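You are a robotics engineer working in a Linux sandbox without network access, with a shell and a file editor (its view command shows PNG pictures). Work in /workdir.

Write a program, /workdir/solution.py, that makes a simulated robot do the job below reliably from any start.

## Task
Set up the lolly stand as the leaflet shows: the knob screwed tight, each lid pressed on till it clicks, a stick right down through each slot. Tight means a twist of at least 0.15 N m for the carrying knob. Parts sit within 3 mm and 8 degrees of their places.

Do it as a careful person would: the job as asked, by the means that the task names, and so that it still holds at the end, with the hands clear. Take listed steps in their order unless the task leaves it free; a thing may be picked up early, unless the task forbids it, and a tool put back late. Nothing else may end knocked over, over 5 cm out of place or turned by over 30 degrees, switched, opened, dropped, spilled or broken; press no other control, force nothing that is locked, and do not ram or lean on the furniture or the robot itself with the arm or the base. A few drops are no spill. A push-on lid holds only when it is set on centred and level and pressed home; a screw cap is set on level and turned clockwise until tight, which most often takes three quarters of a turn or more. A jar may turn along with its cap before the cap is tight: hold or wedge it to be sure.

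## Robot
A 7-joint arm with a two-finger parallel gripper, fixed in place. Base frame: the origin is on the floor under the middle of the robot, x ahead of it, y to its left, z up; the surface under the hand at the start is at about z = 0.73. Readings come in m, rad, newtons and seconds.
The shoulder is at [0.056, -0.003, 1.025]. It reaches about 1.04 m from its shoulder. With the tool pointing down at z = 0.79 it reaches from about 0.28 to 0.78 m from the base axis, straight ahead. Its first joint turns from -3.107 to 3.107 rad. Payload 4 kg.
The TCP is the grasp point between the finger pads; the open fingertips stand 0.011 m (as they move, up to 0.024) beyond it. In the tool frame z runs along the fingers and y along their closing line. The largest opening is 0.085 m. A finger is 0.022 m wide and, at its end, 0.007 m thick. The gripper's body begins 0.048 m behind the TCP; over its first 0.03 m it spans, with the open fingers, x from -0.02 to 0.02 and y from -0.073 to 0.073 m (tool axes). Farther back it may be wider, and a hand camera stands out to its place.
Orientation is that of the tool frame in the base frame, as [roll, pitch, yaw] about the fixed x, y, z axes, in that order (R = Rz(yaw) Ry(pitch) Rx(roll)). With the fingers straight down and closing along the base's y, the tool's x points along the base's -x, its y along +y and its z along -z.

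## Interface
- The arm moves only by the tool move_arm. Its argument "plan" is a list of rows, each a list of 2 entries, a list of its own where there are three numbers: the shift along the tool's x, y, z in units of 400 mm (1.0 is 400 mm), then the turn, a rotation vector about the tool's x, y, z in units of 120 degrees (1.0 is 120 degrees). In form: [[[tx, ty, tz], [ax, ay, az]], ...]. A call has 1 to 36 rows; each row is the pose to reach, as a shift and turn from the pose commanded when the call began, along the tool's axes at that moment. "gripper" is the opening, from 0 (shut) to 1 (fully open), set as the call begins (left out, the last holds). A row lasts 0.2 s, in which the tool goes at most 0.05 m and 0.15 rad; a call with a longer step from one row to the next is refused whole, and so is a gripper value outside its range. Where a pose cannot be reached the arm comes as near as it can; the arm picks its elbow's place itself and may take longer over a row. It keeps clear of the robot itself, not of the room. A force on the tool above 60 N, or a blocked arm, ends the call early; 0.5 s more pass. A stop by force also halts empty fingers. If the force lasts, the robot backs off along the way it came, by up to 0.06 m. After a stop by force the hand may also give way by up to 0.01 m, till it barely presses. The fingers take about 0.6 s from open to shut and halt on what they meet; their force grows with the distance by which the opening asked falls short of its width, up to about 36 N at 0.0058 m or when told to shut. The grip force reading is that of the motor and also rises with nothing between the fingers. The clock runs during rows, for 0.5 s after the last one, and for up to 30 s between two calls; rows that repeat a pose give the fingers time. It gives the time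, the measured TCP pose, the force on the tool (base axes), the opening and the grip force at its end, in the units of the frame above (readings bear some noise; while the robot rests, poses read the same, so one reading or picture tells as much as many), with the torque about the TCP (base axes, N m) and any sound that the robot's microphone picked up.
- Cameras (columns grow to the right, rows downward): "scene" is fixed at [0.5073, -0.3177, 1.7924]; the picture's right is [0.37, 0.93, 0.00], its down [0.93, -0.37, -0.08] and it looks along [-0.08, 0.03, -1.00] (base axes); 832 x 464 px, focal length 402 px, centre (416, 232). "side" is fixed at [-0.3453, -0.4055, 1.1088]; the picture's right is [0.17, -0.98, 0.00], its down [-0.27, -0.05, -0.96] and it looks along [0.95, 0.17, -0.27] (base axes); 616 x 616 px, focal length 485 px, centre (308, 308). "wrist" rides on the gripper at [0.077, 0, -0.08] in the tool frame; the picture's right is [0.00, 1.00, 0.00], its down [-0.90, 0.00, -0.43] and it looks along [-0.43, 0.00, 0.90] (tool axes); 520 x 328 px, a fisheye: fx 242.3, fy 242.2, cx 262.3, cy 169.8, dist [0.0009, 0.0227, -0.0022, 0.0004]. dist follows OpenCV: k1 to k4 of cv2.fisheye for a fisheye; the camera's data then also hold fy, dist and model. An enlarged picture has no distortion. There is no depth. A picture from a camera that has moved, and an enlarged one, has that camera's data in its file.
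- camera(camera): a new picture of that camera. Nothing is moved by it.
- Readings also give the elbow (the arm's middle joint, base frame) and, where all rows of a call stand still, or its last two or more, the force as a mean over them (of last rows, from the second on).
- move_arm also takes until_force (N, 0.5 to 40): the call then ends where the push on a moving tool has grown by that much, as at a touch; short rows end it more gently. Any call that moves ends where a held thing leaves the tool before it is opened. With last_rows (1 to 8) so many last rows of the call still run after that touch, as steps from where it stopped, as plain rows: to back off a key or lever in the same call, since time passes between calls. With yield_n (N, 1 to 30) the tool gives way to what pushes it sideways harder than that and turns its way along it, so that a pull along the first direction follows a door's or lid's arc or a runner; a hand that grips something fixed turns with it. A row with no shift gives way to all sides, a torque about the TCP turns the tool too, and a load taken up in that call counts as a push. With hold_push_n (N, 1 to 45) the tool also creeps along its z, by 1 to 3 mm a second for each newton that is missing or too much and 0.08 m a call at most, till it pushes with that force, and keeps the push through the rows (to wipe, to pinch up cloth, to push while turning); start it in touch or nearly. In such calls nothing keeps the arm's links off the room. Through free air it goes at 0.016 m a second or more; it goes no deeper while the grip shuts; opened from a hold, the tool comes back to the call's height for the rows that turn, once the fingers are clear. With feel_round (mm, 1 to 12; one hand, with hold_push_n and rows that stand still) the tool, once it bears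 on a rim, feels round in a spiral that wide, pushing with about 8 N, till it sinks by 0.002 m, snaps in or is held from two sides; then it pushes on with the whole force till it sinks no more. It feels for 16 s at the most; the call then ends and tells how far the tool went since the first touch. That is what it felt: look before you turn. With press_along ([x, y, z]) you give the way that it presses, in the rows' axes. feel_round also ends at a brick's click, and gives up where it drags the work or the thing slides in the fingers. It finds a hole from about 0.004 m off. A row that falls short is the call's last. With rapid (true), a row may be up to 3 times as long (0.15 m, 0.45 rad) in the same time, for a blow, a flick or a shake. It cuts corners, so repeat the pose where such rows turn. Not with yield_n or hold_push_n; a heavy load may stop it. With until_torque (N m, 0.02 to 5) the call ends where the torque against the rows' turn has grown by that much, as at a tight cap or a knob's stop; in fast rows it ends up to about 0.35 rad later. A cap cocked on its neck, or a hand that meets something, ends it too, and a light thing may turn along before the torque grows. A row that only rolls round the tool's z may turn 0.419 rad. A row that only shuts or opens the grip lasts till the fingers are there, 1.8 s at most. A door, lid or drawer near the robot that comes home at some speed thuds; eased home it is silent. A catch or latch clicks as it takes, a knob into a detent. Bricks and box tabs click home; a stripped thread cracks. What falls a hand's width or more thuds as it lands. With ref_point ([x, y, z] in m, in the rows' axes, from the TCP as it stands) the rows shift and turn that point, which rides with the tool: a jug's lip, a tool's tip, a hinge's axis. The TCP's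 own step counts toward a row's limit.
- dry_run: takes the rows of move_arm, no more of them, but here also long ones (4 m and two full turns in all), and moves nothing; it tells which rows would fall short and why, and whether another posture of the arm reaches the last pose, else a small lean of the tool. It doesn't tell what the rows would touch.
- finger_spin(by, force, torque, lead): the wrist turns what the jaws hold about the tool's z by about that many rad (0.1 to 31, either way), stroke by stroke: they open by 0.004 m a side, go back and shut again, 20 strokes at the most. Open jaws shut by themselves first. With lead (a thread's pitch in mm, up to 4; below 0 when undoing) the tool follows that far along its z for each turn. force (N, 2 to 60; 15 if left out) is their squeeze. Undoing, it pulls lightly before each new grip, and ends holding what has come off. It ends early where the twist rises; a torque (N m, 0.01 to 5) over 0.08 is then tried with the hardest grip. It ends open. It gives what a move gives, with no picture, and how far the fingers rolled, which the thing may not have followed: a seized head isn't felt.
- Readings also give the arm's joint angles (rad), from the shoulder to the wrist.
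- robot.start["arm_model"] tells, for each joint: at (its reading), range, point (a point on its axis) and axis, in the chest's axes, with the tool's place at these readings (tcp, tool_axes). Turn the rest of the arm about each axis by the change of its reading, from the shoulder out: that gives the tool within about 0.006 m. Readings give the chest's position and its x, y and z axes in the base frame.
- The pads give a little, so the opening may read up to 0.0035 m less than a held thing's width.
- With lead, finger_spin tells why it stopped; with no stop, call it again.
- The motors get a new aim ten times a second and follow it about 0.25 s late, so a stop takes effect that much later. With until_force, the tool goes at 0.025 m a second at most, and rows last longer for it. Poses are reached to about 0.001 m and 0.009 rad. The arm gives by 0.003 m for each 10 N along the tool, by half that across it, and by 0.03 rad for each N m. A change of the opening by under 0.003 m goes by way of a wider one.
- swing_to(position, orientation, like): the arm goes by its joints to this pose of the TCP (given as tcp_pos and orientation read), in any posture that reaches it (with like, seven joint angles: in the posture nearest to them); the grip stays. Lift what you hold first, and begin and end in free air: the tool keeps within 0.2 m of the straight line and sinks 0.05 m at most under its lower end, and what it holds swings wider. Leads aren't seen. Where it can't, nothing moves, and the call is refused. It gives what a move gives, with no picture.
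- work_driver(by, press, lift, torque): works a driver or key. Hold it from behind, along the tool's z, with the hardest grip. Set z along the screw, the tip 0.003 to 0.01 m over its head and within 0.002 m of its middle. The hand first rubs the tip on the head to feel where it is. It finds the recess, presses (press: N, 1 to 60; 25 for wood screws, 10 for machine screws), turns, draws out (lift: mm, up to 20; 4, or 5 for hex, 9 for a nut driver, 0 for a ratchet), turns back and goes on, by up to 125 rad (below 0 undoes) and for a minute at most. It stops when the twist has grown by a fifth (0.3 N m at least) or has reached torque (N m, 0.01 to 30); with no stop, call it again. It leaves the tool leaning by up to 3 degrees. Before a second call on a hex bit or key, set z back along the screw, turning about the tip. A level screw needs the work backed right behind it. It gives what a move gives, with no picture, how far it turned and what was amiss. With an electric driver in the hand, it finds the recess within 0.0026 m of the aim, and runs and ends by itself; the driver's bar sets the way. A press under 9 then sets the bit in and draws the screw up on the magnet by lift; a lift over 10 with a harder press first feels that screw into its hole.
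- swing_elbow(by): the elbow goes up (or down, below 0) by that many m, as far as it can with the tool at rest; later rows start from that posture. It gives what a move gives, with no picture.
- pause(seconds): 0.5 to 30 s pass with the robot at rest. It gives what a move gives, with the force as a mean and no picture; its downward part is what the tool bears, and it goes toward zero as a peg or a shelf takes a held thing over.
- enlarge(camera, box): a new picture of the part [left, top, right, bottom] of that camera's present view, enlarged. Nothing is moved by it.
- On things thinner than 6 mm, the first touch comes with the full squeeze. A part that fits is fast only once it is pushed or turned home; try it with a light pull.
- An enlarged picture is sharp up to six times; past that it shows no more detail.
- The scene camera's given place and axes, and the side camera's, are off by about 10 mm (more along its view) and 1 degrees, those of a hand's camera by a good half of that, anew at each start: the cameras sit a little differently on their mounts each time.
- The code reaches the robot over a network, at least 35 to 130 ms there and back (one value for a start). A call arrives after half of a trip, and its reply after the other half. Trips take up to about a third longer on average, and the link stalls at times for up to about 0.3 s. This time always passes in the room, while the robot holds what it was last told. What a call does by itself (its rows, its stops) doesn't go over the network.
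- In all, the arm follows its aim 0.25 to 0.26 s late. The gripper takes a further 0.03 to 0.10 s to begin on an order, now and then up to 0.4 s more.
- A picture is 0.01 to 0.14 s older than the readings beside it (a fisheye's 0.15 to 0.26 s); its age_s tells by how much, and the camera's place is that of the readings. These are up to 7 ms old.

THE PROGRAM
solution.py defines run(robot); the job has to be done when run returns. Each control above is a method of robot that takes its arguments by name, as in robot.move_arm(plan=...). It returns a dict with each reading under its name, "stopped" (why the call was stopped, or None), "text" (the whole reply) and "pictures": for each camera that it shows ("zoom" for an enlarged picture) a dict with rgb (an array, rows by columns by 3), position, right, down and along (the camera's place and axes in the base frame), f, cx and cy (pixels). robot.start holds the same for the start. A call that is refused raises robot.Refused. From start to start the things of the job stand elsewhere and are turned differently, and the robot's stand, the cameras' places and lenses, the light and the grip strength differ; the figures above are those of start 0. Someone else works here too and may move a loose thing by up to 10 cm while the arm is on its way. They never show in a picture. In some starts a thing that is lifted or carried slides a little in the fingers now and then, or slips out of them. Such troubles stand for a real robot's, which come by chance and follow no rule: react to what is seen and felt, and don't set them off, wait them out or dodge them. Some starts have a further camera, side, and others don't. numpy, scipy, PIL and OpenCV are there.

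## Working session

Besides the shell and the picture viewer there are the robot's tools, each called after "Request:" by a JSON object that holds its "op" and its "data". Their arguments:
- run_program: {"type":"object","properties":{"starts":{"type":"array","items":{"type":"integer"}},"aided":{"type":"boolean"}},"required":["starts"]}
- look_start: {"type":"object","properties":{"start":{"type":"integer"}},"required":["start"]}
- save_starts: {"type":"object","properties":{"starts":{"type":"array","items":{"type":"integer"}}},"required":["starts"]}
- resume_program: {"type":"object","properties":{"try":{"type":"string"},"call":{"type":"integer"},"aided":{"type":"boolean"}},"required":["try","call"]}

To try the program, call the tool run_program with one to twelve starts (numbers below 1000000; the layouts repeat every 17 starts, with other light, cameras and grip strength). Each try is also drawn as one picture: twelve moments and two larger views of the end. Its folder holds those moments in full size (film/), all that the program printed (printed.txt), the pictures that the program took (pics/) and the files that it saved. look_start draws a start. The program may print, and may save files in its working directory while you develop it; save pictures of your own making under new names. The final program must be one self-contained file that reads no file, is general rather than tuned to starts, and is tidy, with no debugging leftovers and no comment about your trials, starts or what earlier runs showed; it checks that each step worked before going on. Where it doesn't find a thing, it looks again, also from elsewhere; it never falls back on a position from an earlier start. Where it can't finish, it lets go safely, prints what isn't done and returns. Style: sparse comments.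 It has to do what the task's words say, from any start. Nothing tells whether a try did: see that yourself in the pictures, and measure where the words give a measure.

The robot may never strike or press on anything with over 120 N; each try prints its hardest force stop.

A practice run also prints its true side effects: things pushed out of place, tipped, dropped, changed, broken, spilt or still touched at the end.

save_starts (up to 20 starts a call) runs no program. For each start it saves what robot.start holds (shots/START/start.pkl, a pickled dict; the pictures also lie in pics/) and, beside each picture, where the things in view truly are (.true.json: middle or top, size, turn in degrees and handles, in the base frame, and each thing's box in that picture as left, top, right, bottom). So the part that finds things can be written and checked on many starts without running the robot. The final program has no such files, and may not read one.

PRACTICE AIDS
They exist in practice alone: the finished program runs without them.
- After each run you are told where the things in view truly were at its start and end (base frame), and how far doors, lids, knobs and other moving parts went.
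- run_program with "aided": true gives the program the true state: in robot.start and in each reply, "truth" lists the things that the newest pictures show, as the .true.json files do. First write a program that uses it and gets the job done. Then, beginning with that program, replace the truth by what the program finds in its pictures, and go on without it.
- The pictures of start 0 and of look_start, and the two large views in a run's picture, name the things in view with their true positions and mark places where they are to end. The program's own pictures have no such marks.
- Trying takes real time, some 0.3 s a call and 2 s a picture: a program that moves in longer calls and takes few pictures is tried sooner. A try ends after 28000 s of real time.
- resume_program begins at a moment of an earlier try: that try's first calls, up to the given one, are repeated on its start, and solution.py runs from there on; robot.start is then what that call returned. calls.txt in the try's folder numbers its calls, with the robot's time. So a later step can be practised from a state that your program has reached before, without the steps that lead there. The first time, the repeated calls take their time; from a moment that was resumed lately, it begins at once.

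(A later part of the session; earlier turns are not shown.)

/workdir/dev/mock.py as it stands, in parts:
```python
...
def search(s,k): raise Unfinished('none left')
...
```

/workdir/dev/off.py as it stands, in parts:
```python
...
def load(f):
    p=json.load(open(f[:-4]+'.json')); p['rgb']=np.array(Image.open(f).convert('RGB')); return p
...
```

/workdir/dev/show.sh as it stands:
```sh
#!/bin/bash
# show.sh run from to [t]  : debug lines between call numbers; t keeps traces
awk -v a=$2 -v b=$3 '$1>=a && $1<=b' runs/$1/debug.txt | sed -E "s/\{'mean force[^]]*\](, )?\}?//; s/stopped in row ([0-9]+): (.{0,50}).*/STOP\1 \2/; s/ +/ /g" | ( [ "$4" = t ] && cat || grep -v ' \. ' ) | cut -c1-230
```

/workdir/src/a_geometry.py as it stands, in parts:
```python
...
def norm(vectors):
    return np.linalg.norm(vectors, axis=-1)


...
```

Request:
{"op": "run_program", "data": {"starts": [46,47,48,49,50,51,52,53,54,55,56,57], "aided": true}}

```text
start 46: the program ran to its end; ended at 969 s after 418 calls; force stops 0; side effects: none; picture: runs/015_start46/film.png
truly, at the start (base frame, m): lolly stand base middle [0.589, -0.411, 0.777], turned -139.0 degrees; ring holder middle [0.827, -0.345, 0.741], turned -109.0 degrees; lolly mould middle [0.417, -0.752, 0.767], turned 49.0 degrees; lolly stick middle [0.425, -0.532, 0.795], turned -33.0 degrees; lolly mould middle [0.456, -0.312, 0.767], turned 112.0 degrees; lolly stick middle [0.408, -0.559, 0.795], turned -33.0 degrees; lolly mould middle [0.254, -0.426, 0.767], turned 0.0 degrees; lolly stick middle [0.389, -0.587, 0.795], turned -33.0 degrees; lolly mould middle [0.572, -0.605, 0.767], turned -65.0 degrees; lolly stick middle [0.373, -0.612, 0.795], turned -33.0 degrees; lolly mould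 middle [0.392, -0.462, 0.767], turned -61.0 degrees; lolly stick middle [0.354, -0.641, 0.795], turned -33.0 degrees; lolly mould middle [0.221, -0.55, 0.767], turned 81.0 degrees; lolly stick middle [0.337, -0.666, 0.795], turned -33.0 degrees; carrying knob middle [0.493, -0.23, 0.759], turned -124.0 degrees; mould lid middle [0.623, -0.104, 0.741], turned -95.0 degrees
truly, at the end (base frame, m): lolly stand base middle [0.588, -0.409, 0.777], turned -139.0 degrees; ring holder middle [0.587, -0.409, 0.798], turned -139.0 degrees; lolly mould middle [0.575, -0.349, 0.776], turned 135.0 degrees; lolly stick middle [0.527, -0.388, 0.799], turned -19.0 degrees; lolly mould middle [0.599, -0.47, 0.776], turned 108.0 degrees; lolly stick middle [0.541, -0.451, 0.799], turned -19.0 degrees; lolly mould middle [0.645, -0.43, 0.776], turned 41.0 degrees; lolly stick middle [0.644, -0.43, 0.799], turned -18.0 degrees; lolly mould middle [0.528, -0.388, 0.776], turned -29.0 degrees; lolly stick middle [0.598, -0.47, 0.799], turned -19.0 degrees; lolly mould middle [0.541, -0.45, 0.776], turned -110.0 degrees; lolly stick middle [0.632, -0.369, 0.799], turned -18.0 degrees; lolly mould middle [0.633, -0.368, 0.776], turned 161.0 degrees; lolly stick middle [0.574, -0.349, 0.799], turned -18.0 degrees; carrying knob middle [0.588, -0.409, 0.838], turned -119.0 degrees; mould lid middle [0.645, -0.43, 0.814], turned -19.0 degrees
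The lolly stand is set up.

start 47: the program ran to its end; ended at 915 s after 398 calls; force stops 0; side effects: none; picture: runs/015_start47/film.png
truly, at the start (base frame, m): lolly stand base middle [0.589, 0.289, 0.777], turned -9.0 degrees; ring holder middle [0.725, 0.55, 0.741], turned -60.0 degrees; lolly mould middle [0.618, 0.033, 0.767], turned -98.0 degrees; lolly stick middle [0.725, 0.161, 0.795], turned 0.0 degrees; lolly mould middle [0.542, 0.058, 0.767], turned -35.0 degrees; lolly stick middle [0.725, 0.129, 0.795], turned 0.0 degrees; lolly mould middle [0.496, 0.156, 0.767], turned -99.0 degrees; lolly stick middle [0.725, 0.095, 0.795], turned 0.0 degrees; lolly mould middle [0.822, 0.027, 0.767], turned 175.0 degrees; lolly stick middle [0.725, 0.065, 0.795], turned 0.0 degrees; lolly mould middle [0.431, 0.304, 0.767], turned 90.0 degrees; lolly stick middle [0.725, 0.031, 0.795], turned 0.0 degrees; lolly mould middle [0.662, -0.057, 0.767], turned 174.0 degrees; lolly stick middle [0.725, 0.001, 0.795], turned 0.0 degrees; carrying knob middle [0.451, 0.364, 0.759], turned -130.0 degrees; mould lid middle [0.407, 0.623, 0.741], turned -88.0 degrees
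truly, at the end (base frame, m): lolly stand base middle [0.589, 0.288, 0.777], turned -10.0 degrees; ring holder middle [0.588, 0.288, 0.798], turned -130.0 degrees; lolly mould middle [0.567, 0.345, 0.776], turned -34.0 degrees; lolly stick middle [0.526, 0.297, 0.799], turned 50.0 degrees; lolly mould middle [0.609, 0.229, 0.776], turned 69.0 degrees; lolly stick middle [0.549, 0.238, 0.799], turned 49.0 degrees; lolly mould middle [0.526, 0.298, 0.776], turned -130.0 degrees; lolly stick middle [0.608, 0.229, 0.799], turned 51.0 degrees; lolly mould middle [0.549, 0.239, 0.776], turned -160.0 degrees; lolly stick middle [0.649, 0.276, 0.799], turned 50.0 degrees; lolly mould middle [0.627, 0.335, 0.776], turned 105.0 degrees; lolly stick middle [0.627, 0.335, 0.799], turned 51.0 degrees; lolly mould middle [0.649, 0.276, 0.776], turned 157.0 degrees; lolly stick middle [0.567, 0.345, 0.799], turned 50.0 degrees; carrying knob middle [0.589, 0.288, 0.838], turned -162.0 degrees; mould lid middle [0.567, 0.345, 0.814], turned -130.0 degrees
The lolly stand is set up.

start 48: the program ran to its end; ended at 887 s after 387 calls; force stops 0; side effects: none; picture: runs/015_start48/film.png
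truly, at the start (base frame, m): lolly stand base middle [0.656, 0.107, 0.777], turned 49.0 degrees; ring holder middle [0.725, 0.35, 0.741], turned -60.0 degrees; lolly mould middle [0.514, -0.136, 0.767], turned -109.0 degrees; lolly stick middle [0.748, -0.038, 0.795], turned 1.0 degrees; lolly mould middle [0.491, 0.033, 0.767], turned -121.0 degrees; lolly stick middle [0.748, -0.07, 0.795], turned 1.0 degrees; lolly mould middle [0.355, -0.096, 0.767], turned -37.0 degrees; lolly stick middle [0.749, -0.104, 0.795], turned 1.0 degrees; lolly mould middle [0.639, -0.246, 0.767], turned 53.0 degrees; lolly stick middle [0.749, -0.134, 0.795], turned 1.0 degrees; lolly mould middle [0.383, 0.042, 0.767], turned -163.0 degrees; lolly stick middle [0.75, -0.168, 0.795], turned 1.0 degrees; lolly mould middle [0.665, -0.062, 0.767], turned 143.0 degrees; lolly stick middle [0.75, -0.198, 0.795], turned 1.0 degrees; carrying knob middle [0.454, 0.113, 0.759], turned 9.0 degrees; mould lid middle [0.299, 0.336, 0.741], turned 38.0 degrees
truly, at the end (base frame, m): lolly stand base middle [0.657, 0.108, 0.777], turned 49.0 degrees; ring holder middle [0.657, 0.108, 0.798], turned -71.0 degrees; lolly mould middle [0.637, 0.166, 0.776], turned -165.0 degrees; lolly stick middle [0.636, 0.166, 0.799], turned -11.0 degrees; lolly mould middle [0.719, 0.096, 0.776], turned -139.0 degrees; lolly stick middle [0.677, 0.049, 0.799], turned -8.0 degrees; lolly mould middle [0.698, 0.154, 0.776], turned -10.0 degrees; lolly stick middle [0.697, 0.154, 0.799], turned -10.0 degrees; lolly mould middle [0.596, 0.12, 0.776], turned 94.0 degrees; lolly stick middle [0.718, 0.096, 0.799], turned -11.0 degrees; lolly mould middle [0.616, 0.06, 0.776], turned -120.0 degrees; lolly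 stick middle [0.596, 0.12, 0.799], turned -11.0 degrees; lolly mould middle [0.678, 0.049, 0.776], turned 125.0 degrees; lolly stick middle [0.616, 0.06, 0.799], turned -11.0 degrees; carrying knob middle [0.657, 0.108, 0.838], turned 22.0 degrees; mould lid middle [0.637, 0.166, 0.814], turned -11.0 degrees
The lolly stand is set up.

start 49: the program ran to its end; ended at 878 s after 390 calls; force stops 0; side effects: none; picture: runs/015_start49/film.png
truly, at the start (base frame, m): lolly stand base middle [0.615, 0.115, 0.777], turned -90.0 degrees; ring holder middle [0.725, 0.35, 0.741], turned -60.0 degrees; lolly mould middle [0.613, -0.006, 0.767], turned 91.0 degrees; lolly stick middle [0.74, -0.016, 0.795], turned -9.0 degrees; lolly mould middle [0.591, -0.208, 0.767], turned 23.0 degrees; lolly stick middle [0.736, -0.047, 0.795], turned -9.0 degrees; lolly mould middle [0.379, 0.016, 0.767], turned 102.0 degrees; lolly stick middle [0.731, -0.081, 0.795], turned -9.0 degrees; lolly mould middle [0.464, 0.107, 0.767], turned 131.0 degrees; lolly stick middle [0.726, -0.11, 0.795], turned -9.0 degrees; lolly mould middle [0.582, -0.098, 0.767], turned 22.0 degrees; lolly stick middle [0.721, -0.144, 0.795], turned -9.0 degrees; lolly mould middle [0.397, -0.131, 0.767], turned 152.0 degrees; lolly stick middle [0.717, -0.174, 0.795], turned -9.0 degrees; carrying knob middle [0.479, 0.199, 0.759], turned -82.0 degrees; mould lid middle [0.498, 0.401, 0.741], turned -77.0 degrees
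truly, at the end (base frame, m): lolly stand base middle [0.615, 0.115, 0.777], turned -90.0 degrees; ring holder middle [0.614, 0.115, 0.798], turned -90.0 degrees; lolly mould middle [0.668, 0.082, 0.776], turned 30.0 degrees; lolly stick middle [0.616, 0.176, 0.799], turned 29.0 degrees; lolly mould middle [0.616, 0.176, 0.776], turned 135.0 degrees; lolly stick middle [0.615, 0.051, 0.799], turned 29.0 degrees; lolly mould middle [0.56, 0.084, 0.776], turned 117.0 degrees; lolly stick middle [0.56, 0.084, 0.799], turned 28.0 degrees; lolly mould middle [0.561, 0.145, 0.776], turned 78.0 degrees; lolly stick middle [0.667, 0.144, 0.799], turned 30.0 degrees; lolly mould middle [0.615, 0.052, 0.776], turned -62.0 degrees; lolly stick middle [0.561, 0.145, 0.799], turned 29.0 degrees; lolly mould middle [0.667, 0.145, 0.776], turned -153.0 degrees; lolly stick middle [0.668, 0.082, 0.799], turned 31.0 degrees; carrying knob middle [0.615, 0.115, 0.838], turned -104.0 degrees; mould lid middle [0.616, 0.176, 0.814], turned 29.0 degrees
The lolly stand is set up.

start 50: the program ran to its end; ended at 900 s after 386 calls; force stops 0; side effects: none; picture: runs/015_start50/film.png
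truly, at the start (base frame, m): lolly stand base middle [0.666, 0.122, 0.777], turned 2.0 degrees; ring holder middle [0.735, 0.352, 0.741], turned -59.0 degrees; lolly mould middle [0.441, 0.069, 0.767], turned -77.0 degrees; lolly stick middle [0.695, -0.067, 0.795], turned 9.0 degrees; lolly mould middle [0.523, -0.088, 0.767], turned -170.0 degrees; lolly stick middle [0.7, -0.099, 0.795], turned 9.0 degrees; lolly mould middle [0.535, 0.112, 0.767], turned 180.0 degrees; lolly stick middle [0.705, -0.133, 0.795], turned 9.0 degrees; lolly mould middle [0.471, -0.185, 0.767], turned 76.0 degrees; lolly stick middle [0.709, -0.162, 0.795], turned 9.0 degrees; lolly mould middle [0.438, -0.105, 0.767], turned -3.0 degrees; lolly stick middle [0.714, -0.196, 0.795], turned 9.0 degrees; lolly mould middle [0.392, -0.229, 0.767], turned 86.0 degrees; lolly stick middle [0.719, -0.226, 0.795], turned 9.0 degrees; carrying knob middle [0.515, 0.187, 0.759], turned -125.0 degrees; mould lid middle [0.338, 0.277, 0.741], turned 20.0 degrees
truly, at the end (base frame, m): lolly stand base middle [0.662, 0.121, 0.777], turned 0.0 degrees; ring holder middle [0.663, 0.121, 0.798], turned -60.0 degrees; lolly mould middle [0.631, 0.173, 0.776], turned -3.0 degrees; lolly stick middle [0.724, 0.12, 0.799], turned 0.0 degrees; lolly mould middle [0.632, 0.066, 0.776], turned -102.0 degrees; lolly stick middle [0.692, 0.067, 0.799], turned 1.0 degrees; lolly mould middle [0.601, 0.12, 0.776], turned -180.0 degrees; lolly stick middle [0.632, 0.173, 0.799], turned 2.0 degrees; lolly mould middle [0.725, 0.121, 0.776], turned 105.0 degrees; lolly stick middle [0.601, 0.119, 0.799], turned 1.0 degrees; lolly mould middle [0.693, 0.067, 0.776], turned 1.0 degrees; lolly stick middle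 [0.694, 0.173, 0.799], turned 1.0 degrees; lolly mould middle [0.694, 0.174, 0.776], turned 149.0 degrees; lolly stick middle [0.631, 0.066, 0.799], turned 1.0 degrees; carrying knob middle [0.662, 0.121, 0.838], turned 169.0 degrees; mould lid middle [0.631, 0.173, 0.814], turned -177.0 degrees
The lolly stand is set up.

start 51: the program ran to its end; ended at 883 s after 397 calls; force stops 0; side effects: none; picture: runs/015_start51/film.png
truly, at the start (base frame, m): lolly stand base middle [0.598, -0.36, 0.777], turned -137.0 degrees; ring holder middle [0.831, -0.265, 0.741], turned -105.0 degrees; lolly mould middle [0.415, -0.345, 0.767], turned -107.0 degrees; lolly stick middle [0.521, -0.53, 0.795], turned -35.0 degrees; lolly mould middle [0.223, -0.395, 0.767], turned 147.0 degrees; lolly stick middle [0.502, -0.556, 0.795], turned -35.0 degrees; lolly mould middle [0.273, -0.314, 0.767], turned -64.0 degrees; lolly stick middle [0.483, -0.585, 0.795], turned -35.0 degrees; lolly mould middle [0.459, -0.444, 0.767], turned 38.0 degrees; lolly stick middle [0.466, -0.609, 0.795], turned -35.0 degrees; lolly mould middle [0.307, -0.416, 0.767], turned 17.0 degrees; lolly stick middle [0.446, -0.637, 0.795], turned -35.0 degrees; lolly mould middle [0.339, -0.562, 0.767], turned -49.0 degrees; lolly stick middle [0.429, -0.662, 0.795], turned -35.0 degrees; carrying knob middle [0.524, -0.162, 0.759], turned -2.0 degrees; mould lid middle [0.655, -0.13, 0.741], turned 100.0 degrees
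truly, at the end (base frame, m): lolly stand base middle [0.598, -0.36, 0.777], turned -138.0 degrees; ring holder middle [0.598, -0.361, 0.798], turned -138.0 degrees; lolly mould middle [0.656, -0.38, 0.776], turned -89.0 degrees; lolly stick middle [0.611, -0.422, 0.799], turned -18.0 degrees; lolly mould middle [0.643, -0.319, 0.776], turned -138.0 degrees; lolly stick middle [0.55, -0.403, 0.799], turned -19.0 degrees; lolly mould middle [0.584, -0.3, 0.776], turned -97.0 degrees; lolly stick middle [0.538, -0.343, 0.799], turned -19.0 degrees; lolly mould middle [0.551, -0.403, 0.776], turned -18.0 degrees; lolly stick middle [0.656, -0.38, 0.799], turned -17.0 degrees; lolly mould middle [0.612, -0.422, 0.776], turned 30.0 degrees; lolly stick middle [0.584, -0.3, 0.799], turned -18.0 degrees; lolly mould middle [0.538, -0.342, 0.776], turned -47.0 degrees; lolly stick middle [0.642, -0.319, 0.799], turned -18.0 degrees; carrying knob middle [0.598, -0.36, 0.838], turned -26.0 degrees; mould lid middle [0.551, -0.403, 0.814], turned 161.0 degrees
The lolly stand is set up.

start 52: the program ran to its end; ended at 885 s after 382 calls; force stops 0; side effects: none; picture: runs/015_start52/film.png
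truly, at the start (base frame, m): lolly stand base middle [0.615, 0.023, 0.777], turned -90.0 degrees; ring holder middle [0.725, 0.25, 0.741], turned -60.0 degrees; lolly mould middle [0.451, -0.222, 0.767], turned -119.0 degrees; lolly stick middle [0.727, -0.104, 0.795], turned -5.0 degrees; lolly mould middle [0.736, -0.025, 0.767], turned 9.0 degrees; lolly stick middle [0.724, -0.136, 0.795], turned -5.0 degrees; lolly mould middle [0.689, -0.349, 0.767], turned -178.0 degrees; lolly stick middle [0.721, -0.17, 0.795], turned -5.0 degrees; lolly mould middle [0.502, -0.144, 0.767], turned -165.0 degrees; lolly stick middle [0.718, -0.2, 0.795], turned -5.0 degrees; lolly mould middle [0.587, -0.196, 0.767], turned 72.0 degrees; lolly stick middle [0.715, -0.234, 0.795], turned -5.0 degrees; lolly mould middle [0.803, -0.304, 0.767], turned -67.0 degrees; lolly stick middle [0.712, -0.263, 0.795], turned -5.0 degrees; carrying knob middle [0.381, -0.053, 0.759], turned -146.0 degrees; mould lid middle [0.474, 0.273, 0.741], turned 92.0 degrees
truly, at the end (base frame, m): lolly stand base middle [0.614, 0.024, 0.777], turned -90.0 degrees; ring holder middle [0.614, 0.025, 0.798], turned -90.0 degrees; lolly mould middle [0.614, -0.037, 0.776], turned -178.0 degrees; lolly stick middle [0.612, 0.086, 0.799], turned 31.0 degrees; lolly mould middle [0.56, -0.006, 0.776], turned 78.0 degrees; lolly stick middle [0.668, -0.006, 0.799], turned 31.0 degrees; lolly mould middle [0.669, -0.006, 0.776], turned -125.0 degrees; lolly stick middle [0.614, -0.037, 0.799], turned 30.0 degrees; lolly mould middle [0.613, 0.087, 0.776], turned -59.0 degrees; lolly stick middle [0.559, -0.007, 0.799], turned 32.0 degrees; lolly mould middle [0.667, 0.057, 0.776], turned 132.0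 degrees; lolly stick middle [0.667, 0.057, 0.799], turned 32.0 degrees; lolly mould middle [0.56, 0.056, 0.776], turned -13.0 degrees; lolly stick middle [0.561, 0.057, 0.799], turned 32.0 degrees; carrying knob middle [0.614, 0.024, 0.838], turned -152.0 degrees; mould lid middle [0.56, -0.006, 0.814], turned 32.0 degrees
The lolly stand is set up.

start 53: the program ran to its end; ended at 963 s after 421 calls; force stops 0; side effects: none; picture: runs/015_start53/film.png
truly, at the start (base frame, m): lolly stand base middle [0.637, -0.01, 0.777], turned 176.0 degrees; ring holder middle [0.732, 0.239, 0.741], turned -54.0 degrees; lolly mould middle [0.548, -0.149, 0.767], turned 12.0 degrees; lolly stick middle [0.742, -0.148, 0.795], turned -5.0 degrees; lolly mould middle [0.422, -0.09, 0.767], turned 128.0 degrees; lolly stick middle [0.739, -0.18, 0.795], turned -5.0 degrees; lolly mould middle [0.642, -0.172, 0.767], turned -29.0 degrees; lolly stick middle [0.735, -0.214, 0.795], turned -5.0 degrees; lolly mould middle [0.429, -0.349, 0.767], turned -96.0 degrees; lolly stick middle [0.733, -0.244, 0.795], turned -5.0 degrees; lolly mould middle [0.54, -0.216, 0.767], turned -94.0 degrees; lolly stick middle [0.729, -0.278, 0.795], turned -5.0 degrees; lolly mould middle [0.441, -0.274, 0.767], turned 169.0 degrees; lolly stick middle [0.726, -0.307, 0.795], turned -5.0 degrees; carrying knob middle [0.441, 0.054, 0.759], turned -140.0 degrees; mould lid middle [0.498, 0.294, 0.741], turned 3.0 degrees
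truly, at the end (base frame, m): lolly stand base middle [0.636, -0.009, 0.777], turned 175.0 degrees; ring holder middle [0.636, -0.009, 0.798], turned -67.0 degrees; lolly mould middle [0.599, -0.058, 0.776], turned 79.0 degrees; lolly stick middle [0.659, -0.066, 0.799], turned -5.0 degrees; lolly mould middle [0.697, -0.015, 0.776], turned 173.0 degrees; lolly stick middle [0.671, 0.041, 0.799], turned -7.0 degrees; lolly mould middle [0.573, -0.001, 0.776], turned -14.0 degrees; lolly stick middle [0.613, 0.049, 0.799], turned -7.0 degrees; lolly mould middle [0.612, 0.049, 0.776], turned -119.0 degrees; lolly stick middle [0.572, -0.001, 0.799], turned -8.0 degrees; lolly mould middle [0.672, 0.042, 0.776], turned 19.0 degrees; lolly stick middle [0.697, -0.014, 0.799], turned -8.0 degrees; lolly mould middle [0.659, -0.065, 0.776], turned 163.0 degrees; lolly stick middle [0.599, -0.059, 0.799], turned -6.0 degrees; carrying knob middle [0.636, -0.009, 0.838], turned -168.0 degrees; mould lid middle [0.659, -0.065, 0.814], turned -5.0 degrees
The lolly stand is set up.

start 54: the program ran to its end; ended at 842 s after 382 calls; force stops 0; side effects: none; picture: runs/015_start54/film.png
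truly, at the start (base frame, m): lolly stand base middle [0.671, 0.107, 0.777], turned -87.0 degrees; ring holder middle [0.735, 0.348, 0.741], turned -60.0 degrees; lolly mould middle [0.486, 0.137, 0.767], turned -85.0 degrees; lolly stick middle [0.725, -0.061, 0.795], turned -1.0 degrees; lolly mould middle [0.839, -0.227, 0.767], turned -14.0 degrees; lolly stick middle [0.724, -0.093, 0.795], turned -1.0 degrees; lolly mould middle [0.398, -0.125, 0.767], turned 34.0 degrees; lolly stick middle [0.724, -0.127, 0.795], turned -1.0 degrees; lolly mould middle [0.529, -0.055, 0.767], turned 119.0 degrees; lolly stick middle [0.724, -0.157, 0.795], turned -1.0 degrees; lolly mould middle [0.54, 0.025, 0.767], turned -154.0 degrees; lolly stick middle [0.723, -0.191, 0.795], turned -1.0 degrees; lolly mould middle [0.584, -0.153, 0.767], turned -94.0 degrees; lolly stick middle [0.723, -0.221, 0.795], turned -1.0 degrees; carrying knob middle [0.418, 0.095, 0.759], turned -21.0 degrees; mould lid middle [0.487, 0.442, 0.741], turned -176.0 degrees
truly, at the end (base frame, m): lolly stand base middle [0.672, 0.107, 0.777], turned -87.0 degrees; ring holder middle [0.672, 0.107, 0.798], turned -88.0 degrees; lolly mould middle [0.726, 0.078, 0.776], turned -98.0 degrees; lolly stick middle [0.725, 0.138, 0.799], turned 31.0 degrees; lolly mould middle [0.619, 0.137, 0.776], turned 26.0 degrees; lolly stick middle [0.726, 0.078, 0.799], turned 31.0 degrees; lolly mould middle [0.62, 0.075, 0.776], turned 87.0 degrees; lolly stick middle [0.67, 0.17, 0.799], turned 32.0 degrees; lolly mould middle [0.725, 0.139, 0.776], turned 159.0 degrees; lolly stick middle [0.676, 0.045, 0.799], turned 32.0 degrees; lolly mould middle [0.671, 0.17, 0.776], turned -100.0 degrees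; lolly stick middle [0.621, 0.075, 0.799], turned 30.0 degrees; lolly mould middle [0.675, 0.045, 0.776], turned -121.0 degrees; lolly stick middle [0.619, 0.136, 0.799], turned 34.0 degrees; carrying knob middle [0.672, 0.107, 0.838], turned -40.0 degrees; mould lid middle [0.619, 0.137, 0.814], turned -146.0 degrees
The lolly stand is set up.

start 55: the program ran to its end; ended at 905 s after 405 calls; force stops 0; side effects: none; picture: runs/015_start55/film.png
truly, at the start (base frame, m): lolly stand base middle [0.639, 0.005, 0.777], turned -109.0 degrees; ring holder middle [0.725, 0.258, 0.741], turned -60.0 degrees; lolly mould middle [0.587, -0.176, 0.767], turned 35.0 degrees; lolly stick middle [0.725, -0.139, 0.795], turned 0.0 degrees; lolly mould middle [0.422, -0.062, 0.767], turned -58.0 degrees; lolly stick middle [0.725, -0.171, 0.795], turned 0.0 degrees; lolly mould middle [0.451, -0.198, 0.767], turned 101.0 degrees; lolly stick middle [0.725, -0.205, 0.795], turned 0.0 degrees; lolly mould middle [0.525, -0.286, 0.767], turned -149.0 degrees; lolly stick middle [0.725, -0.235, 0.795], turned 0.0 degrees; lolly mould middle [0.875, -0.272, 0.767], turned 43.0 degrees; lolly stick middle [0.725, -0.269, 0.795], turned 0.0 degrees; lolly mould middle [0.608, -0.313, 0.767], turned 14.0 degrees; lolly stick middle [0.725, -0.299, 0.795], turned 0.0 degrees; carrying knob middle [0.472, 0.073, 0.759], turned -114.0 degrees; mould lid middle [0.443, 0.314, 0.741], turned 113.0 degrees
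truly, at the end (base frame, m): lolly stand base middle [0.639, 0.006, 0.777], turned -108.0 degrees; ring holder middle [0.639, 0.005, 0.798], turned -109.0 degrees; lolly mould middle [0.66, 0.064, 0.776], turned 117.0 degrees; lolly stick middle [0.681, -0.042, 0.799], turned 11.0 degrees; lolly mould middle [0.681, -0.042, 0.776], turned -103.0 degrees; lolly stick middle [0.66, 0.065, 0.799], turned 11.0 degrees; lolly mould middle [0.599, 0.051, 0.776], turned 68.0 degrees; lolly stick middle [0.621, -0.054, 0.799], turned 10.0 degrees; lolly mould middle [0.62, -0.054, 0.776], turned 131.0 degrees; lolly stick middle [0.579, -0.006, 0.799], turned 12.0 degrees; lolly mould middle [0.579, -0.007, 0.776], turned 64.0 degrees; lolly stick middle [0.699, 0.017, 0.799], turned 11.0 degrees; lolly mould middle [0.699, 0.017, 0.776], turned 47.0 degrees; lolly stick middle [0.599, 0.051, 0.799], turned 11.0 degrees; carrying knob middle [0.639, 0.006, 0.838], turned -131.0 degrees; mould lid middle [0.579, -0.007, 0.814], turned -167.0 degrees
The lolly stand is set up.

start 56: the program ran to its end; ended at 974 s after 425 calls; force stops 0; side effects: none; picture: runs/015_start56/film.png
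truly, at the start (base frame, m): lolly stand base middle [0.635, 0.009, 0.777], turned -9.0 degrees; ring holder middle [0.727, 0.246, 0.741], turned -57.0 degrees; lolly mould middle [0.582, -0.136, 0.767], turned -55.0 degrees; lolly stick middle [0.713, -0.169, 0.795], turned 1.0 degrees; lolly mould middle [0.407, -0.216, 0.767], turned 11.0 degrees; lolly stick middle [0.713, -0.201, 0.795], turned 1.0 degrees; lolly mould middle [0.521, -0.226, 0.767], turned -104.0 degrees; lolly stick middle [0.714, -0.235, 0.795], turned 1.0 degrees; lolly mould middle [0.469, 0.026, 0.767], turned 171.0 degrees; lolly stick middle [0.715, -0.265, 0.795], turned 1.0 degrees; lolly mould middle [0.844, -0.305, 0.767], turned 105.0 degrees; lolly stick middle [0.715, -0.299, 0.795], turned 1.0 degrees; lolly mould middle [0.388, -0.075, 0.767], turned -165.0 degrees; lolly stick middle [0.716, -0.329, 0.795], turned 1.0 degrees; carrying knob middle [0.401, 0.033, 0.759], turned -171.0 degrees; mould lid middle [0.321, 0.234, 0.741], turned -159.0 degrees
truly, at the end (base frame, m): lolly stand base middle [0.638, 0.009, 0.777], turned -9.0 degrees; ring holder middle [0.637, 0.009, 0.798], turned -69.0 degrees; lolly mould middle [0.659, -0.049, 0.776], turned -116.0 degrees; lolly stick middle [0.678, 0.055, 0.799], turned -13.0 degrees; lolly mould middle [0.677, 0.056, 0.776], turned 82.0 degrees; lolly stick middle [0.616, 0.066, 0.799], turned -9.0 degrees; lolly mould middle [0.616, 0.066, 0.776], turned -152.0 degrees; lolly stick middle [0.698, -0.003, 0.799], turned -9.0 degrees; lolly mould middle [0.577, 0.018, 0.776], turned 161.0 degrees; lolly stick middle [0.599, -0.038, 0.799], turned -9.0 degrees; lolly mould middle [0.599, -0.039, 0.776], turned 148.0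 degrees; lolly stick middle [0.659, -0.049, 0.799], turned -9.0 degrees; lolly mould middle [0.698, -0.002, 0.776], turned -159.0 degrees; lolly stick middle [0.576, 0.018, 0.799], turned -8.0 degrees; carrying knob middle [0.638, 0.009, 0.838], turned 166.0 degrees; mould lid middle [0.677, 0.056, 0.814], turned -14.0 degrees
The lolly stand is set up.

start 57: the program ran to its end; ended at 18 s after 9 calls; force stops 0; side effects: none; picture: runs/015_start57/film.png
truly, at the start (base frame, m): lolly stand base middle [0.628, 0.327, 0.777], turned -3.0 degrees; ring holder middle [0.731, 0.553, 0.741], turned -60.0 degrees; lolly mould middle [0.364, 0.24, 0.767], turned 130.0 degrees; lolly stick middle [0.751, 0.18, 0.795], turned -9.0 degrees; lolly mould middle [0.628, -0.026, 0.767], turned 92.0 degrees; lolly stick middle [0.747, 0.148, 0.795], turned -9.0 degrees; lolly mould middle [0.55, 0.114, 0.767], turned -121.0 degrees; lolly stick middle [0.741, 0.114, 0.795], turned -9.0 degrees; lolly mould middle [0.442, 0.294, 0.767], turned 36.0 degrees; lolly stick middle [0.737, 0.085, 0.795], turned -9.0 degrees; lolly mould middle [0.805, -0.074, 0.767], turned 87.0 degrees; lolly stick middle [0.732, 0.051, 0.795], turned -9.0 degrees; lolly mould middle [0.648, 0.144, 0.767], turned -57.0 degrees; lolly stick middle [0.728, 0.022, 0.795], turned -9.0 degrees; carrying knob middle [0.372, 0.348, 0.759], turned -175.0 degrees; mould lid middle [0.344, 0.57, 0.741], turned -22.0 degrees
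truly, at the end (base frame, m): lolly stand base middle [0.628, 0.327, 0.777], turned -3.0 degrees; ring holder middle [0.731, 0.553, 0.741], turned -60.0 degrees; lolly mould middle [0.364, 0.24, 0.767], turned 130.0 degrees; lolly stick middle [0.751, 0.18, 0.795], turned -9.0 degrees; lolly mould middle [0.628, -0.026, 0.767], turned 92.0 degrees; lolly stick middle [0.747, 0.148, 0.795], turned -9.0 degrees; lolly mould middle [0.55, 0.114, 0.767], turned -121.0 degrees; lolly stick middle [0.741, 0.114, 0.795], turned -9.0 degrees; lolly mould middle [0.442, 0.294, 0.767], turned 36.0 degrees; lolly stick middle [0.737, 0.085, 0.795], turned -9.0 degrees; lolly mould middle [0.805, -0.074, 0.767], turned 87.0 degrees; lolly stick middle [0.732, 0.051, 0.795], turned -9.0 degrees; lolly mould middle [0.648, 0.144, 0.767], turned -57.0 degrees; lolly stick middle [0.728, 0.022, 0.795], turned -9.0 degrees; carrying knob middle [0.372, 0.348, 0.759], turned -175.0 degrees; mould lid middle [0.344, 0.57, 0.741], turned -22.0 degrees
Stopped: the arm fell short.
Not fitted: 1 x holder, 1 x knob, 6 x mould, 6 x lid, 6 x stick.
```

```bash
cd /workdir && dev/show.sh 015_start57 0 10 t; grep -H "SETBACK\|SLID\|DROPPED\|followed\|fallen" runs/015_*/debug.txt | sed 's/runs.015_start//; s/.debug.txt//; s/  */ /g' | cut -c1-150; grep -h "borne\|cpu" runs/015_*/debug.txt | awk '{printf "%s %s; ",$3,$4}'
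```

```text
 1 2.4 . 8 {} [0.5016 0.2175 1.0407] d [-1.2 -0.8 0.7] F [0.2, 0.6, -0.4] M 0.01 w 0.085 j [ 2.9 -0.7 1.8 1.3 0.7 1.6 2.1] 
 2 8.2 . 26 {} [0.5672 0.2502 1.0422] d [ 0.8 0.6 -0.3] F [-0.4, -0.2, -0.7] M 0.0 w 0.085 j [ 3. -0.4 2.4 1.7 0.4 0.7 -0.3] 
 3 8.2 holder score 0.6512
 4 11.2 . 10 {} [0.6053 0.3278 0.9676] d [-0.2 -0.2 -1.2] F [-1.2, -0.9, 0.4] M -0.02 w 0.085 j [ 2.8 -0.8 2.1 1.7 0.6 0.4 0.2] 
 5 13.4 . elbow [ 0.0753 -0.1469 -0.0473] [0.6059 0.3272 0.9673] d [ 0.4 -0.8 -1.5] F [-0.3, 0.2, 0.8] M -0.02 w 0.085 j [ 3. -0.6 2.5 1.7 -0.2 0.4 0.8] {'out of reach, approached as far as the arm can': 'row 1'}
 8 17.0 . 17 {} [0.5889 0.3407 0.9695] d [ 22.4 -19.3 9.1] F [0.3, 0.0, -0.4] M -0.01 w 0.085 j [ 3.1 -1. 1.6 1.6 1.5 1.3 -1.3] {'out of reach, approached as far as the arm can': 'row 7 (row 7: joint 1 at its end (1 is at the shou
 9 18.2 . 3 {} [0.5886 0.3412 0.979 ] d [-0.3 0.5 -1. ] F [0.2, 0.4, -0.4] M 0.03 w 0.085 j [ 3.1 -1. 1.6 1.6 1.5 1.3 -1.2] 
 9 18.2 cpu 1.2898
46:188 534.6 SETBACK the lid is not where it was
47:259 661.8 SETBACK the lid is not where it was
49: 97 356.3 SETBACK the mould is not where it was
50:171 494.4 SLID
51:324 759.9 SETBACK stopped in row 6: the held thing left the tool; the commanded pose is now the measured one
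51:324 759.9 DROPPED [ 0.482 -0.5854 0.8703]
51:378 853.5 SETBACK stopped in row 6: the held thing left the tool; the commanded pose is now the measured one
51:378 853.5 DROPPED [ 0.5184 -0.534 0.8581]
53: 87 342.6 SLID
53:103 369.8 SETBACK stopped in row 8: the held thing left the tool; the commanded pose is now the measured one
53:103 369.8 DROPPED [ 0.6452 -0.0298 0.884 ]
53:111 379.0 fallen mould 0.269 [0.1166077738515901, 0.1] [ 0.8071 -0.0721 0.7493]
53:113 382.9 fallen mould 0.2684 [0.11578947368421053, 0.08955223880597014] [ 0.7972 -0.0701 0.7493]
53:115 386.4 fallen mould 0.2984 [0.14460784313725492, 0.1037344398340249] [ 0.807 -0.0697 0.7493]
53:117 390.2 fallen mould 0.3327 [0.14481409001956946, 0.09732824427480916] [ 0.7971 -0.0696 0.7493]
53:119 393.6 fallen mould 0.312 [0.14960629921259844, 0.10763209393346379] [ 0.8064 -0.0722 0.7493]
53:121 397.1 fallen mould 0.2973 [0.16600790513833993, 0.11984282907662082] [ 0.807 -0.0728 0.7493]
53:123 402.0 fallen mould 0.8981 [0.24836601307189543, 0.6518987341772152] [ 0.4575 -0.0767 0.7493]
55: 24 53.0 SETBACK the holder is not where it was
55:130 411.6 SLID
55:388 877.0 SETBACK stopped in row 6: the held thing left the tool; the commanded pose is now the measured one
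55:388 877.0 DROPPED [ 0.7038 -0.1306 0.8619]
56:205 569.9 SETBACK the lid has not clicked
56:213 587.2 SLID
56:216 593.3 SLID
borne 0.24; cpu 88.5811; borne 0.24; cpu 88.2089; borne 0.26; cpu 91.917; borne 0.28; cpu 93.4992; borne 0.26; cpu 94.4386; borne 0.24; cpu 86.1757; borne 0.24; cpu 92.7485; borne 0.24; cpu 118.7361; borne 0.26; cpu 86.8053; borne 0.24; cpu 99.5466; borne 0.23; cpu 104.031; cpu 1.2898; 
```

```bash
cd /workdir && python - <<'E'
import glob,re,collections,numpy as np
np.set_printoptions(linewidth=200,suppress=True)
d=collections.defaultdict(list)
for f in sorted(glob.glob('runs/015_*/debug.txt')):
    kind=None
    for l in open(f):
        m=re.search(r' grip (\w+) ',l)
        if m: kind=m[1]
        m=re.search(r'(located|seated|host) (\w+) share ([\d.]+)',l)
        if m: d[m[1]+' '+m[2]].append(float(m[3]))
        m=re.search(r'stand share ([\d.]+)( shift)?',l)
        if m: d['stand'+str(m[2])].append(float(m[1]))
        m=re.search(r'touch (\w+) \[(.*)\]',l)
        if m: d['-touch z '+kind].append(-float(m[2].split()[2]))
        m=re.search(r'seated (\w+) share.*shift \[(.*?)\]',l)
        if m: d['-seated shift '+m[1]].append(-np.linalg.norm([float(x) for x in m[2].split()]))
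        m=re.search(r'askew (\S+)',l)
        if m: d['-askew'].append(-abs(float(m[1])))
        if 'missing' in l and '[]' not in l: d['miss'].append(int(f.split('start')[1][:2]))
for k in sorted(d): print(k,len(d[k]),np.sort(d[k])[:10].round(2),round(np.median(d[k]),2))
E
```

```text
-askew 66 [-2.6  -1.96 -1.92 -1.86 -1.54 -1.13 -1.11 -1.09 -1.06 -0.98] -0.4
-seated shift holder 11 [-1.53 -1.22 -1.14 -1.09 -0.9  -0.73 -0.71 -0.7  -0.66 -0.28] -0.73
-seated shift knob 11 [-3.63 -2.48 -1.85 -1.58 -1.57 -1.48 -1.48 -1.42 -1.34 -1.31] -1.48
-seated shift lid 66 [-2.05 -1.8  -1.45 -1.27 -1.19 -1.17 -1.12 -1.12 -1.1  -1.07] -0.7
-seated shift mould 66 [-1.75 -1.58 -1.48 -1.42 -1.39 -1.39 -1.38 -1.36 -1.36 -1.32] -1.03
-touch z holder 13 [-18.24 -16.58  -0.89  -0.71  -0.68  -0.63  -0.54  -0.54  -0.51  -0.43] -0.54
-touch z knob 11 [0.22 0.26 0.35 0.38 0.39 0.49 0.51 0.55 0.58 0.66] 0.49
-touch z lid 67 [-18.06 -10.1   -8.18  -7.3   -6.83  -1.55  -1.36  -0.95  -0.4   -0.37] 0.06
-touch z mould 66 [-3.5  -1.17 -1.1  -0.98 -0.91 -0.87 -0.86 -0.85 -0.83 -0.83] -0.45
-touch z stick 75 [-81.62 -81.27 -80.83 -80.28 -80.15 -80.11 -79.51 -79.32 -79.19  -0.72] 0.32
host lid 66 [0.65 0.65 0.66 0.66 0.66 0.7  0.7  0.72 0.72 0.72] 0.83
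host mould 73 [0.28 0.44 0.59 0.61 0.62 0.62 0.64 0.65 0.65 0.66] 0.75
located holder 23 [0.15 0.75 0.84 0.87 0.87 0.88 0.88 0.89 0.89 0.9 ] 0.91
located knob 22 [0.81 0.82 0.84 0.85 0.85 0.86 0.86 0.86 0.87 0.87] 0.88
located lid 198 [0.   0.02 0.85 0.85 0.86 0.87 0.87 0.87 0.88 0.88] 0.94
located mould 137 [0.05 0.54 0.59 0.62 0.64 0.64 0.65 0.65 0.66 0.67] 0.86
located stick 138 [0.18 0.19 0.22 0.22 0.23 0.23 0.23 0.23 0.23 0.24] 0.44
seated holder 11 [0.82 0.83 0.84 0.85 0.87 0.87 0.88 0.88 0.9  0.9 ] 0.87
seated knob 11 [0.89 0.9  0.9  0.9  0.93 0.93 0.93 0.94 0.94 0.95] 0.93
seated lid 66 [0.89 0.9  0.9  0.9  0.9  0.92 0.92 0.92 0.93 0.93] 0.95
seated mould 66 [0.65 0.69 0.72 0.73 0.77 0.77 0.78 0.8  0.8  0.8 ] 0.88
stand shift 227 [0.39 0.4  0.43 0.45 0.46 0.47 0.48 0.49 0.49 0.49] 0.67
standNone 33 [0.72 0.75 0.76 0.78 0.78 0.79 0.79 0.81 0.83 0.83] 0.87
```

```bash
cd /workdir && for f in runs/01[0-5]_*/debug.txt; do echo -n "$(echo $f | sed 's/runs.//; s/.debug.txt//') "; grep -m1 ' \. ' $f | sed -E 's/.*j (\[[^]]*\]).*/\1/; s/  */ /g'; done | column -c 200; python - <<'E'
import pickle,glob,numpy as np
for s in range(17):
    d=pickle.load(open(f'/workdir/shots/{s}/start.pkl','rb')); print(s,np.round(d['tcp_pos'],2),np.round(d['orientation'],1),np.round(d['joint angles'],1))
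print(d['arm_model'])
E
grep -c "out of reach" runs/015_*/debug.txt | tr '\n' ' '; grep -c "elbow" runs/015_*/debug.txt | sed 's/.*://' | tr '\n' ' '; ls runs/015_start57 runs/015_start57/pics; cat runs/015_start57/pics/000_wrist.json | head -c 600
```

```text
0 [ 0.28 -0.31  1.1 ] [ 3.1  0.  -3.1] [-1.   0.2 -0.   1.5  0.   1.5 -2.2]
1 [0.44 0.15 1.03] [-3.1  0.   3.1] [-0.4  0.4 -1.1  1.6  0.4  1.3  2.4]
2 [ 0.51 -0.15  1.02] [-3.1  0.  -3.1] [ 0.1  0.5  0.7  1.4 -0.3  1.4 -2.5]
3 [0.45 0.09 1.07] [-3.1  0.   3.1] [-0.6  0.4 -1.2  1.5  0.4  1.5  2.5]
4 [0.44 0.13 1.08] [-3.1  0.  -3.1] [-0.5  0.4 -1.2  1.5  0.4  1.5  2.4]
5 [0.43 0.08 1.1 ] [-3.1  0.   3.1] [-0.6  0.3 -1.1  1.5  0.3  1.5  2.6]
6 [0.26 0.38 1.08] [3.1 0.  3.1] [ 1.   0.3 -0.   1.4  0.   1.4  2. ]
7 [0.25 0.38 1.06] [-3.1  0.   3.1] [ 1.1  0.3 -0.   1.5  0.   1.4  2. ]
8 [0.46 0.04 1.09] [ 3.1  0.  -3.1] [-0.8  0.6 -1.6  1.4  0.6  1.7  2.4]
9 [0.28 0.35 1.  ] [-3.1  0.   3.1] [ 1.   0.3 -0.   1.7  0.   1.2  2.1]
10 [ 0.45 -0.17  1.04] [3.1 0.  3.1] [ 0.2  0.3  0.8  1.6 -0.3  1.4 -2.5]
11 [0.45 0.08 1.1 ] [ 3.1  0.  -3.1] [-0.6  0.4 -1.2  1.4  0.4  1.6  2.6]
12 [ 0.29 -0.35  1.  ] [ 3.1  0.  -3.1] [-1.   0.3 -0.   1.6  0.   1.2 -2.2]
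13 [0.31 0.34 1.09] [-3.1  0.   3.1] [ 1.   0.3  0.   1.4 -0.   1.5  2.2]
14 [0.27 0.37 1.08] [-3.1  0.  -3.1] [ 1.   0.3 -0.   1.4  0.   1.5  2.1]
15 [ 0.45 -0.09  1.06] [-3.1  0.  -3.1] [ 0.2  0.2  0.6  1.6 -0.1  1.4 -2.8]
16 [0.45 0.11 1.11] [ 3.1 -0.   3.1] [ 0.1  0.2 -0.2  1.4  0.1  1.5  2.8]
{'at': [0.08203, 0.22288, -0.24522, 1.40778, 0.05079, 1.51791, 2.81696], 'range': [[-3.05433, 3.05433], [-2.19911, 2.19911], [-3.05433, 3.05433], [0.03491, 2.53073], [-3.05433, 3.05433], [-2.04204, 2.04204], [-3.05433, 3.05433]], 'point': [[0.06, 0.0, -0.1284], [0.0604, -0.0054, 0.0], [0.1073, -0.0079, 0.2052], [0.1517, 0.002, 0.4107], [0.3469, 0.0743, 0.3999], [0.4471, 0.1082, 0.3942], [0.4468, 0.1088, 0.2268]], 'axis': [[0.0, 0.0, 1.0], [-0.082, 0.9966, 0.0], [-0.2203, -0.0181, -0.9753], [-0.3155, 0.9474, 0.0537], [-0.9465, -0.3183, 0.0534], [-0.3186, 0.9479, 0.003], [0.0014, -0.0027, 1.0]], 'slides': [False, False, False, False, False, False, False], 'tcp': [0.4466, 0.1092, 0.0847], 'tool_axes': [[-1.0, 0.0005, 0.0015], [0.0005, 1.0, 0.0027], [-0.0014, 0.0027, -1.0]]}
runs/015_start46/debug.txt:19 runs/015_start47/debug.txt:5 runs/015_start48/debug.txt:2 runs/015_start49/debug.txt:2 runs/015_start50/debug.txt:1 runs/015_start51/debug.txt:2 runs/015_start52/debug.txt:1 runs/015_start53/debug.txt:3 runs/015_start54/debug.txt:3 runs/015_start55/debug.txt:1 runs/015_start56/debug.txt:9 runs/015_start57/debug.txt:2 20 5 2 2 1 2 1 3 3 1 9 1 runs/015_start57:
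calls.txt
debug.txt
film
film.png
pics
printed.txt
snaps.pkl
solution.py

runs/015_start57/pics:
000_scene.json
000_scene.png
000_side.json
000_side.png
000_wrist.json
000_wrist.png
004_wrist.json
004_wrist.png
008_wrist.json
008_wrist.png
009_zoom.json
009_zoom.png
{"position": [0.353, -0.0042, 1.1573], "right": [0.0012, 1.0, 0.0005], "down": [0.9022, -0.0014, 0.4313], "along": [0.4313, -0.0001, -0.9022], "f": 242.3, "cx": 262.3, "cy": 169.8, "fy": 242.2, "dist": [0.0009, 0.0227, -0.0022, 0.0004], "model": "fisheye", "age_s": 0.189}bash: column: command not found
```

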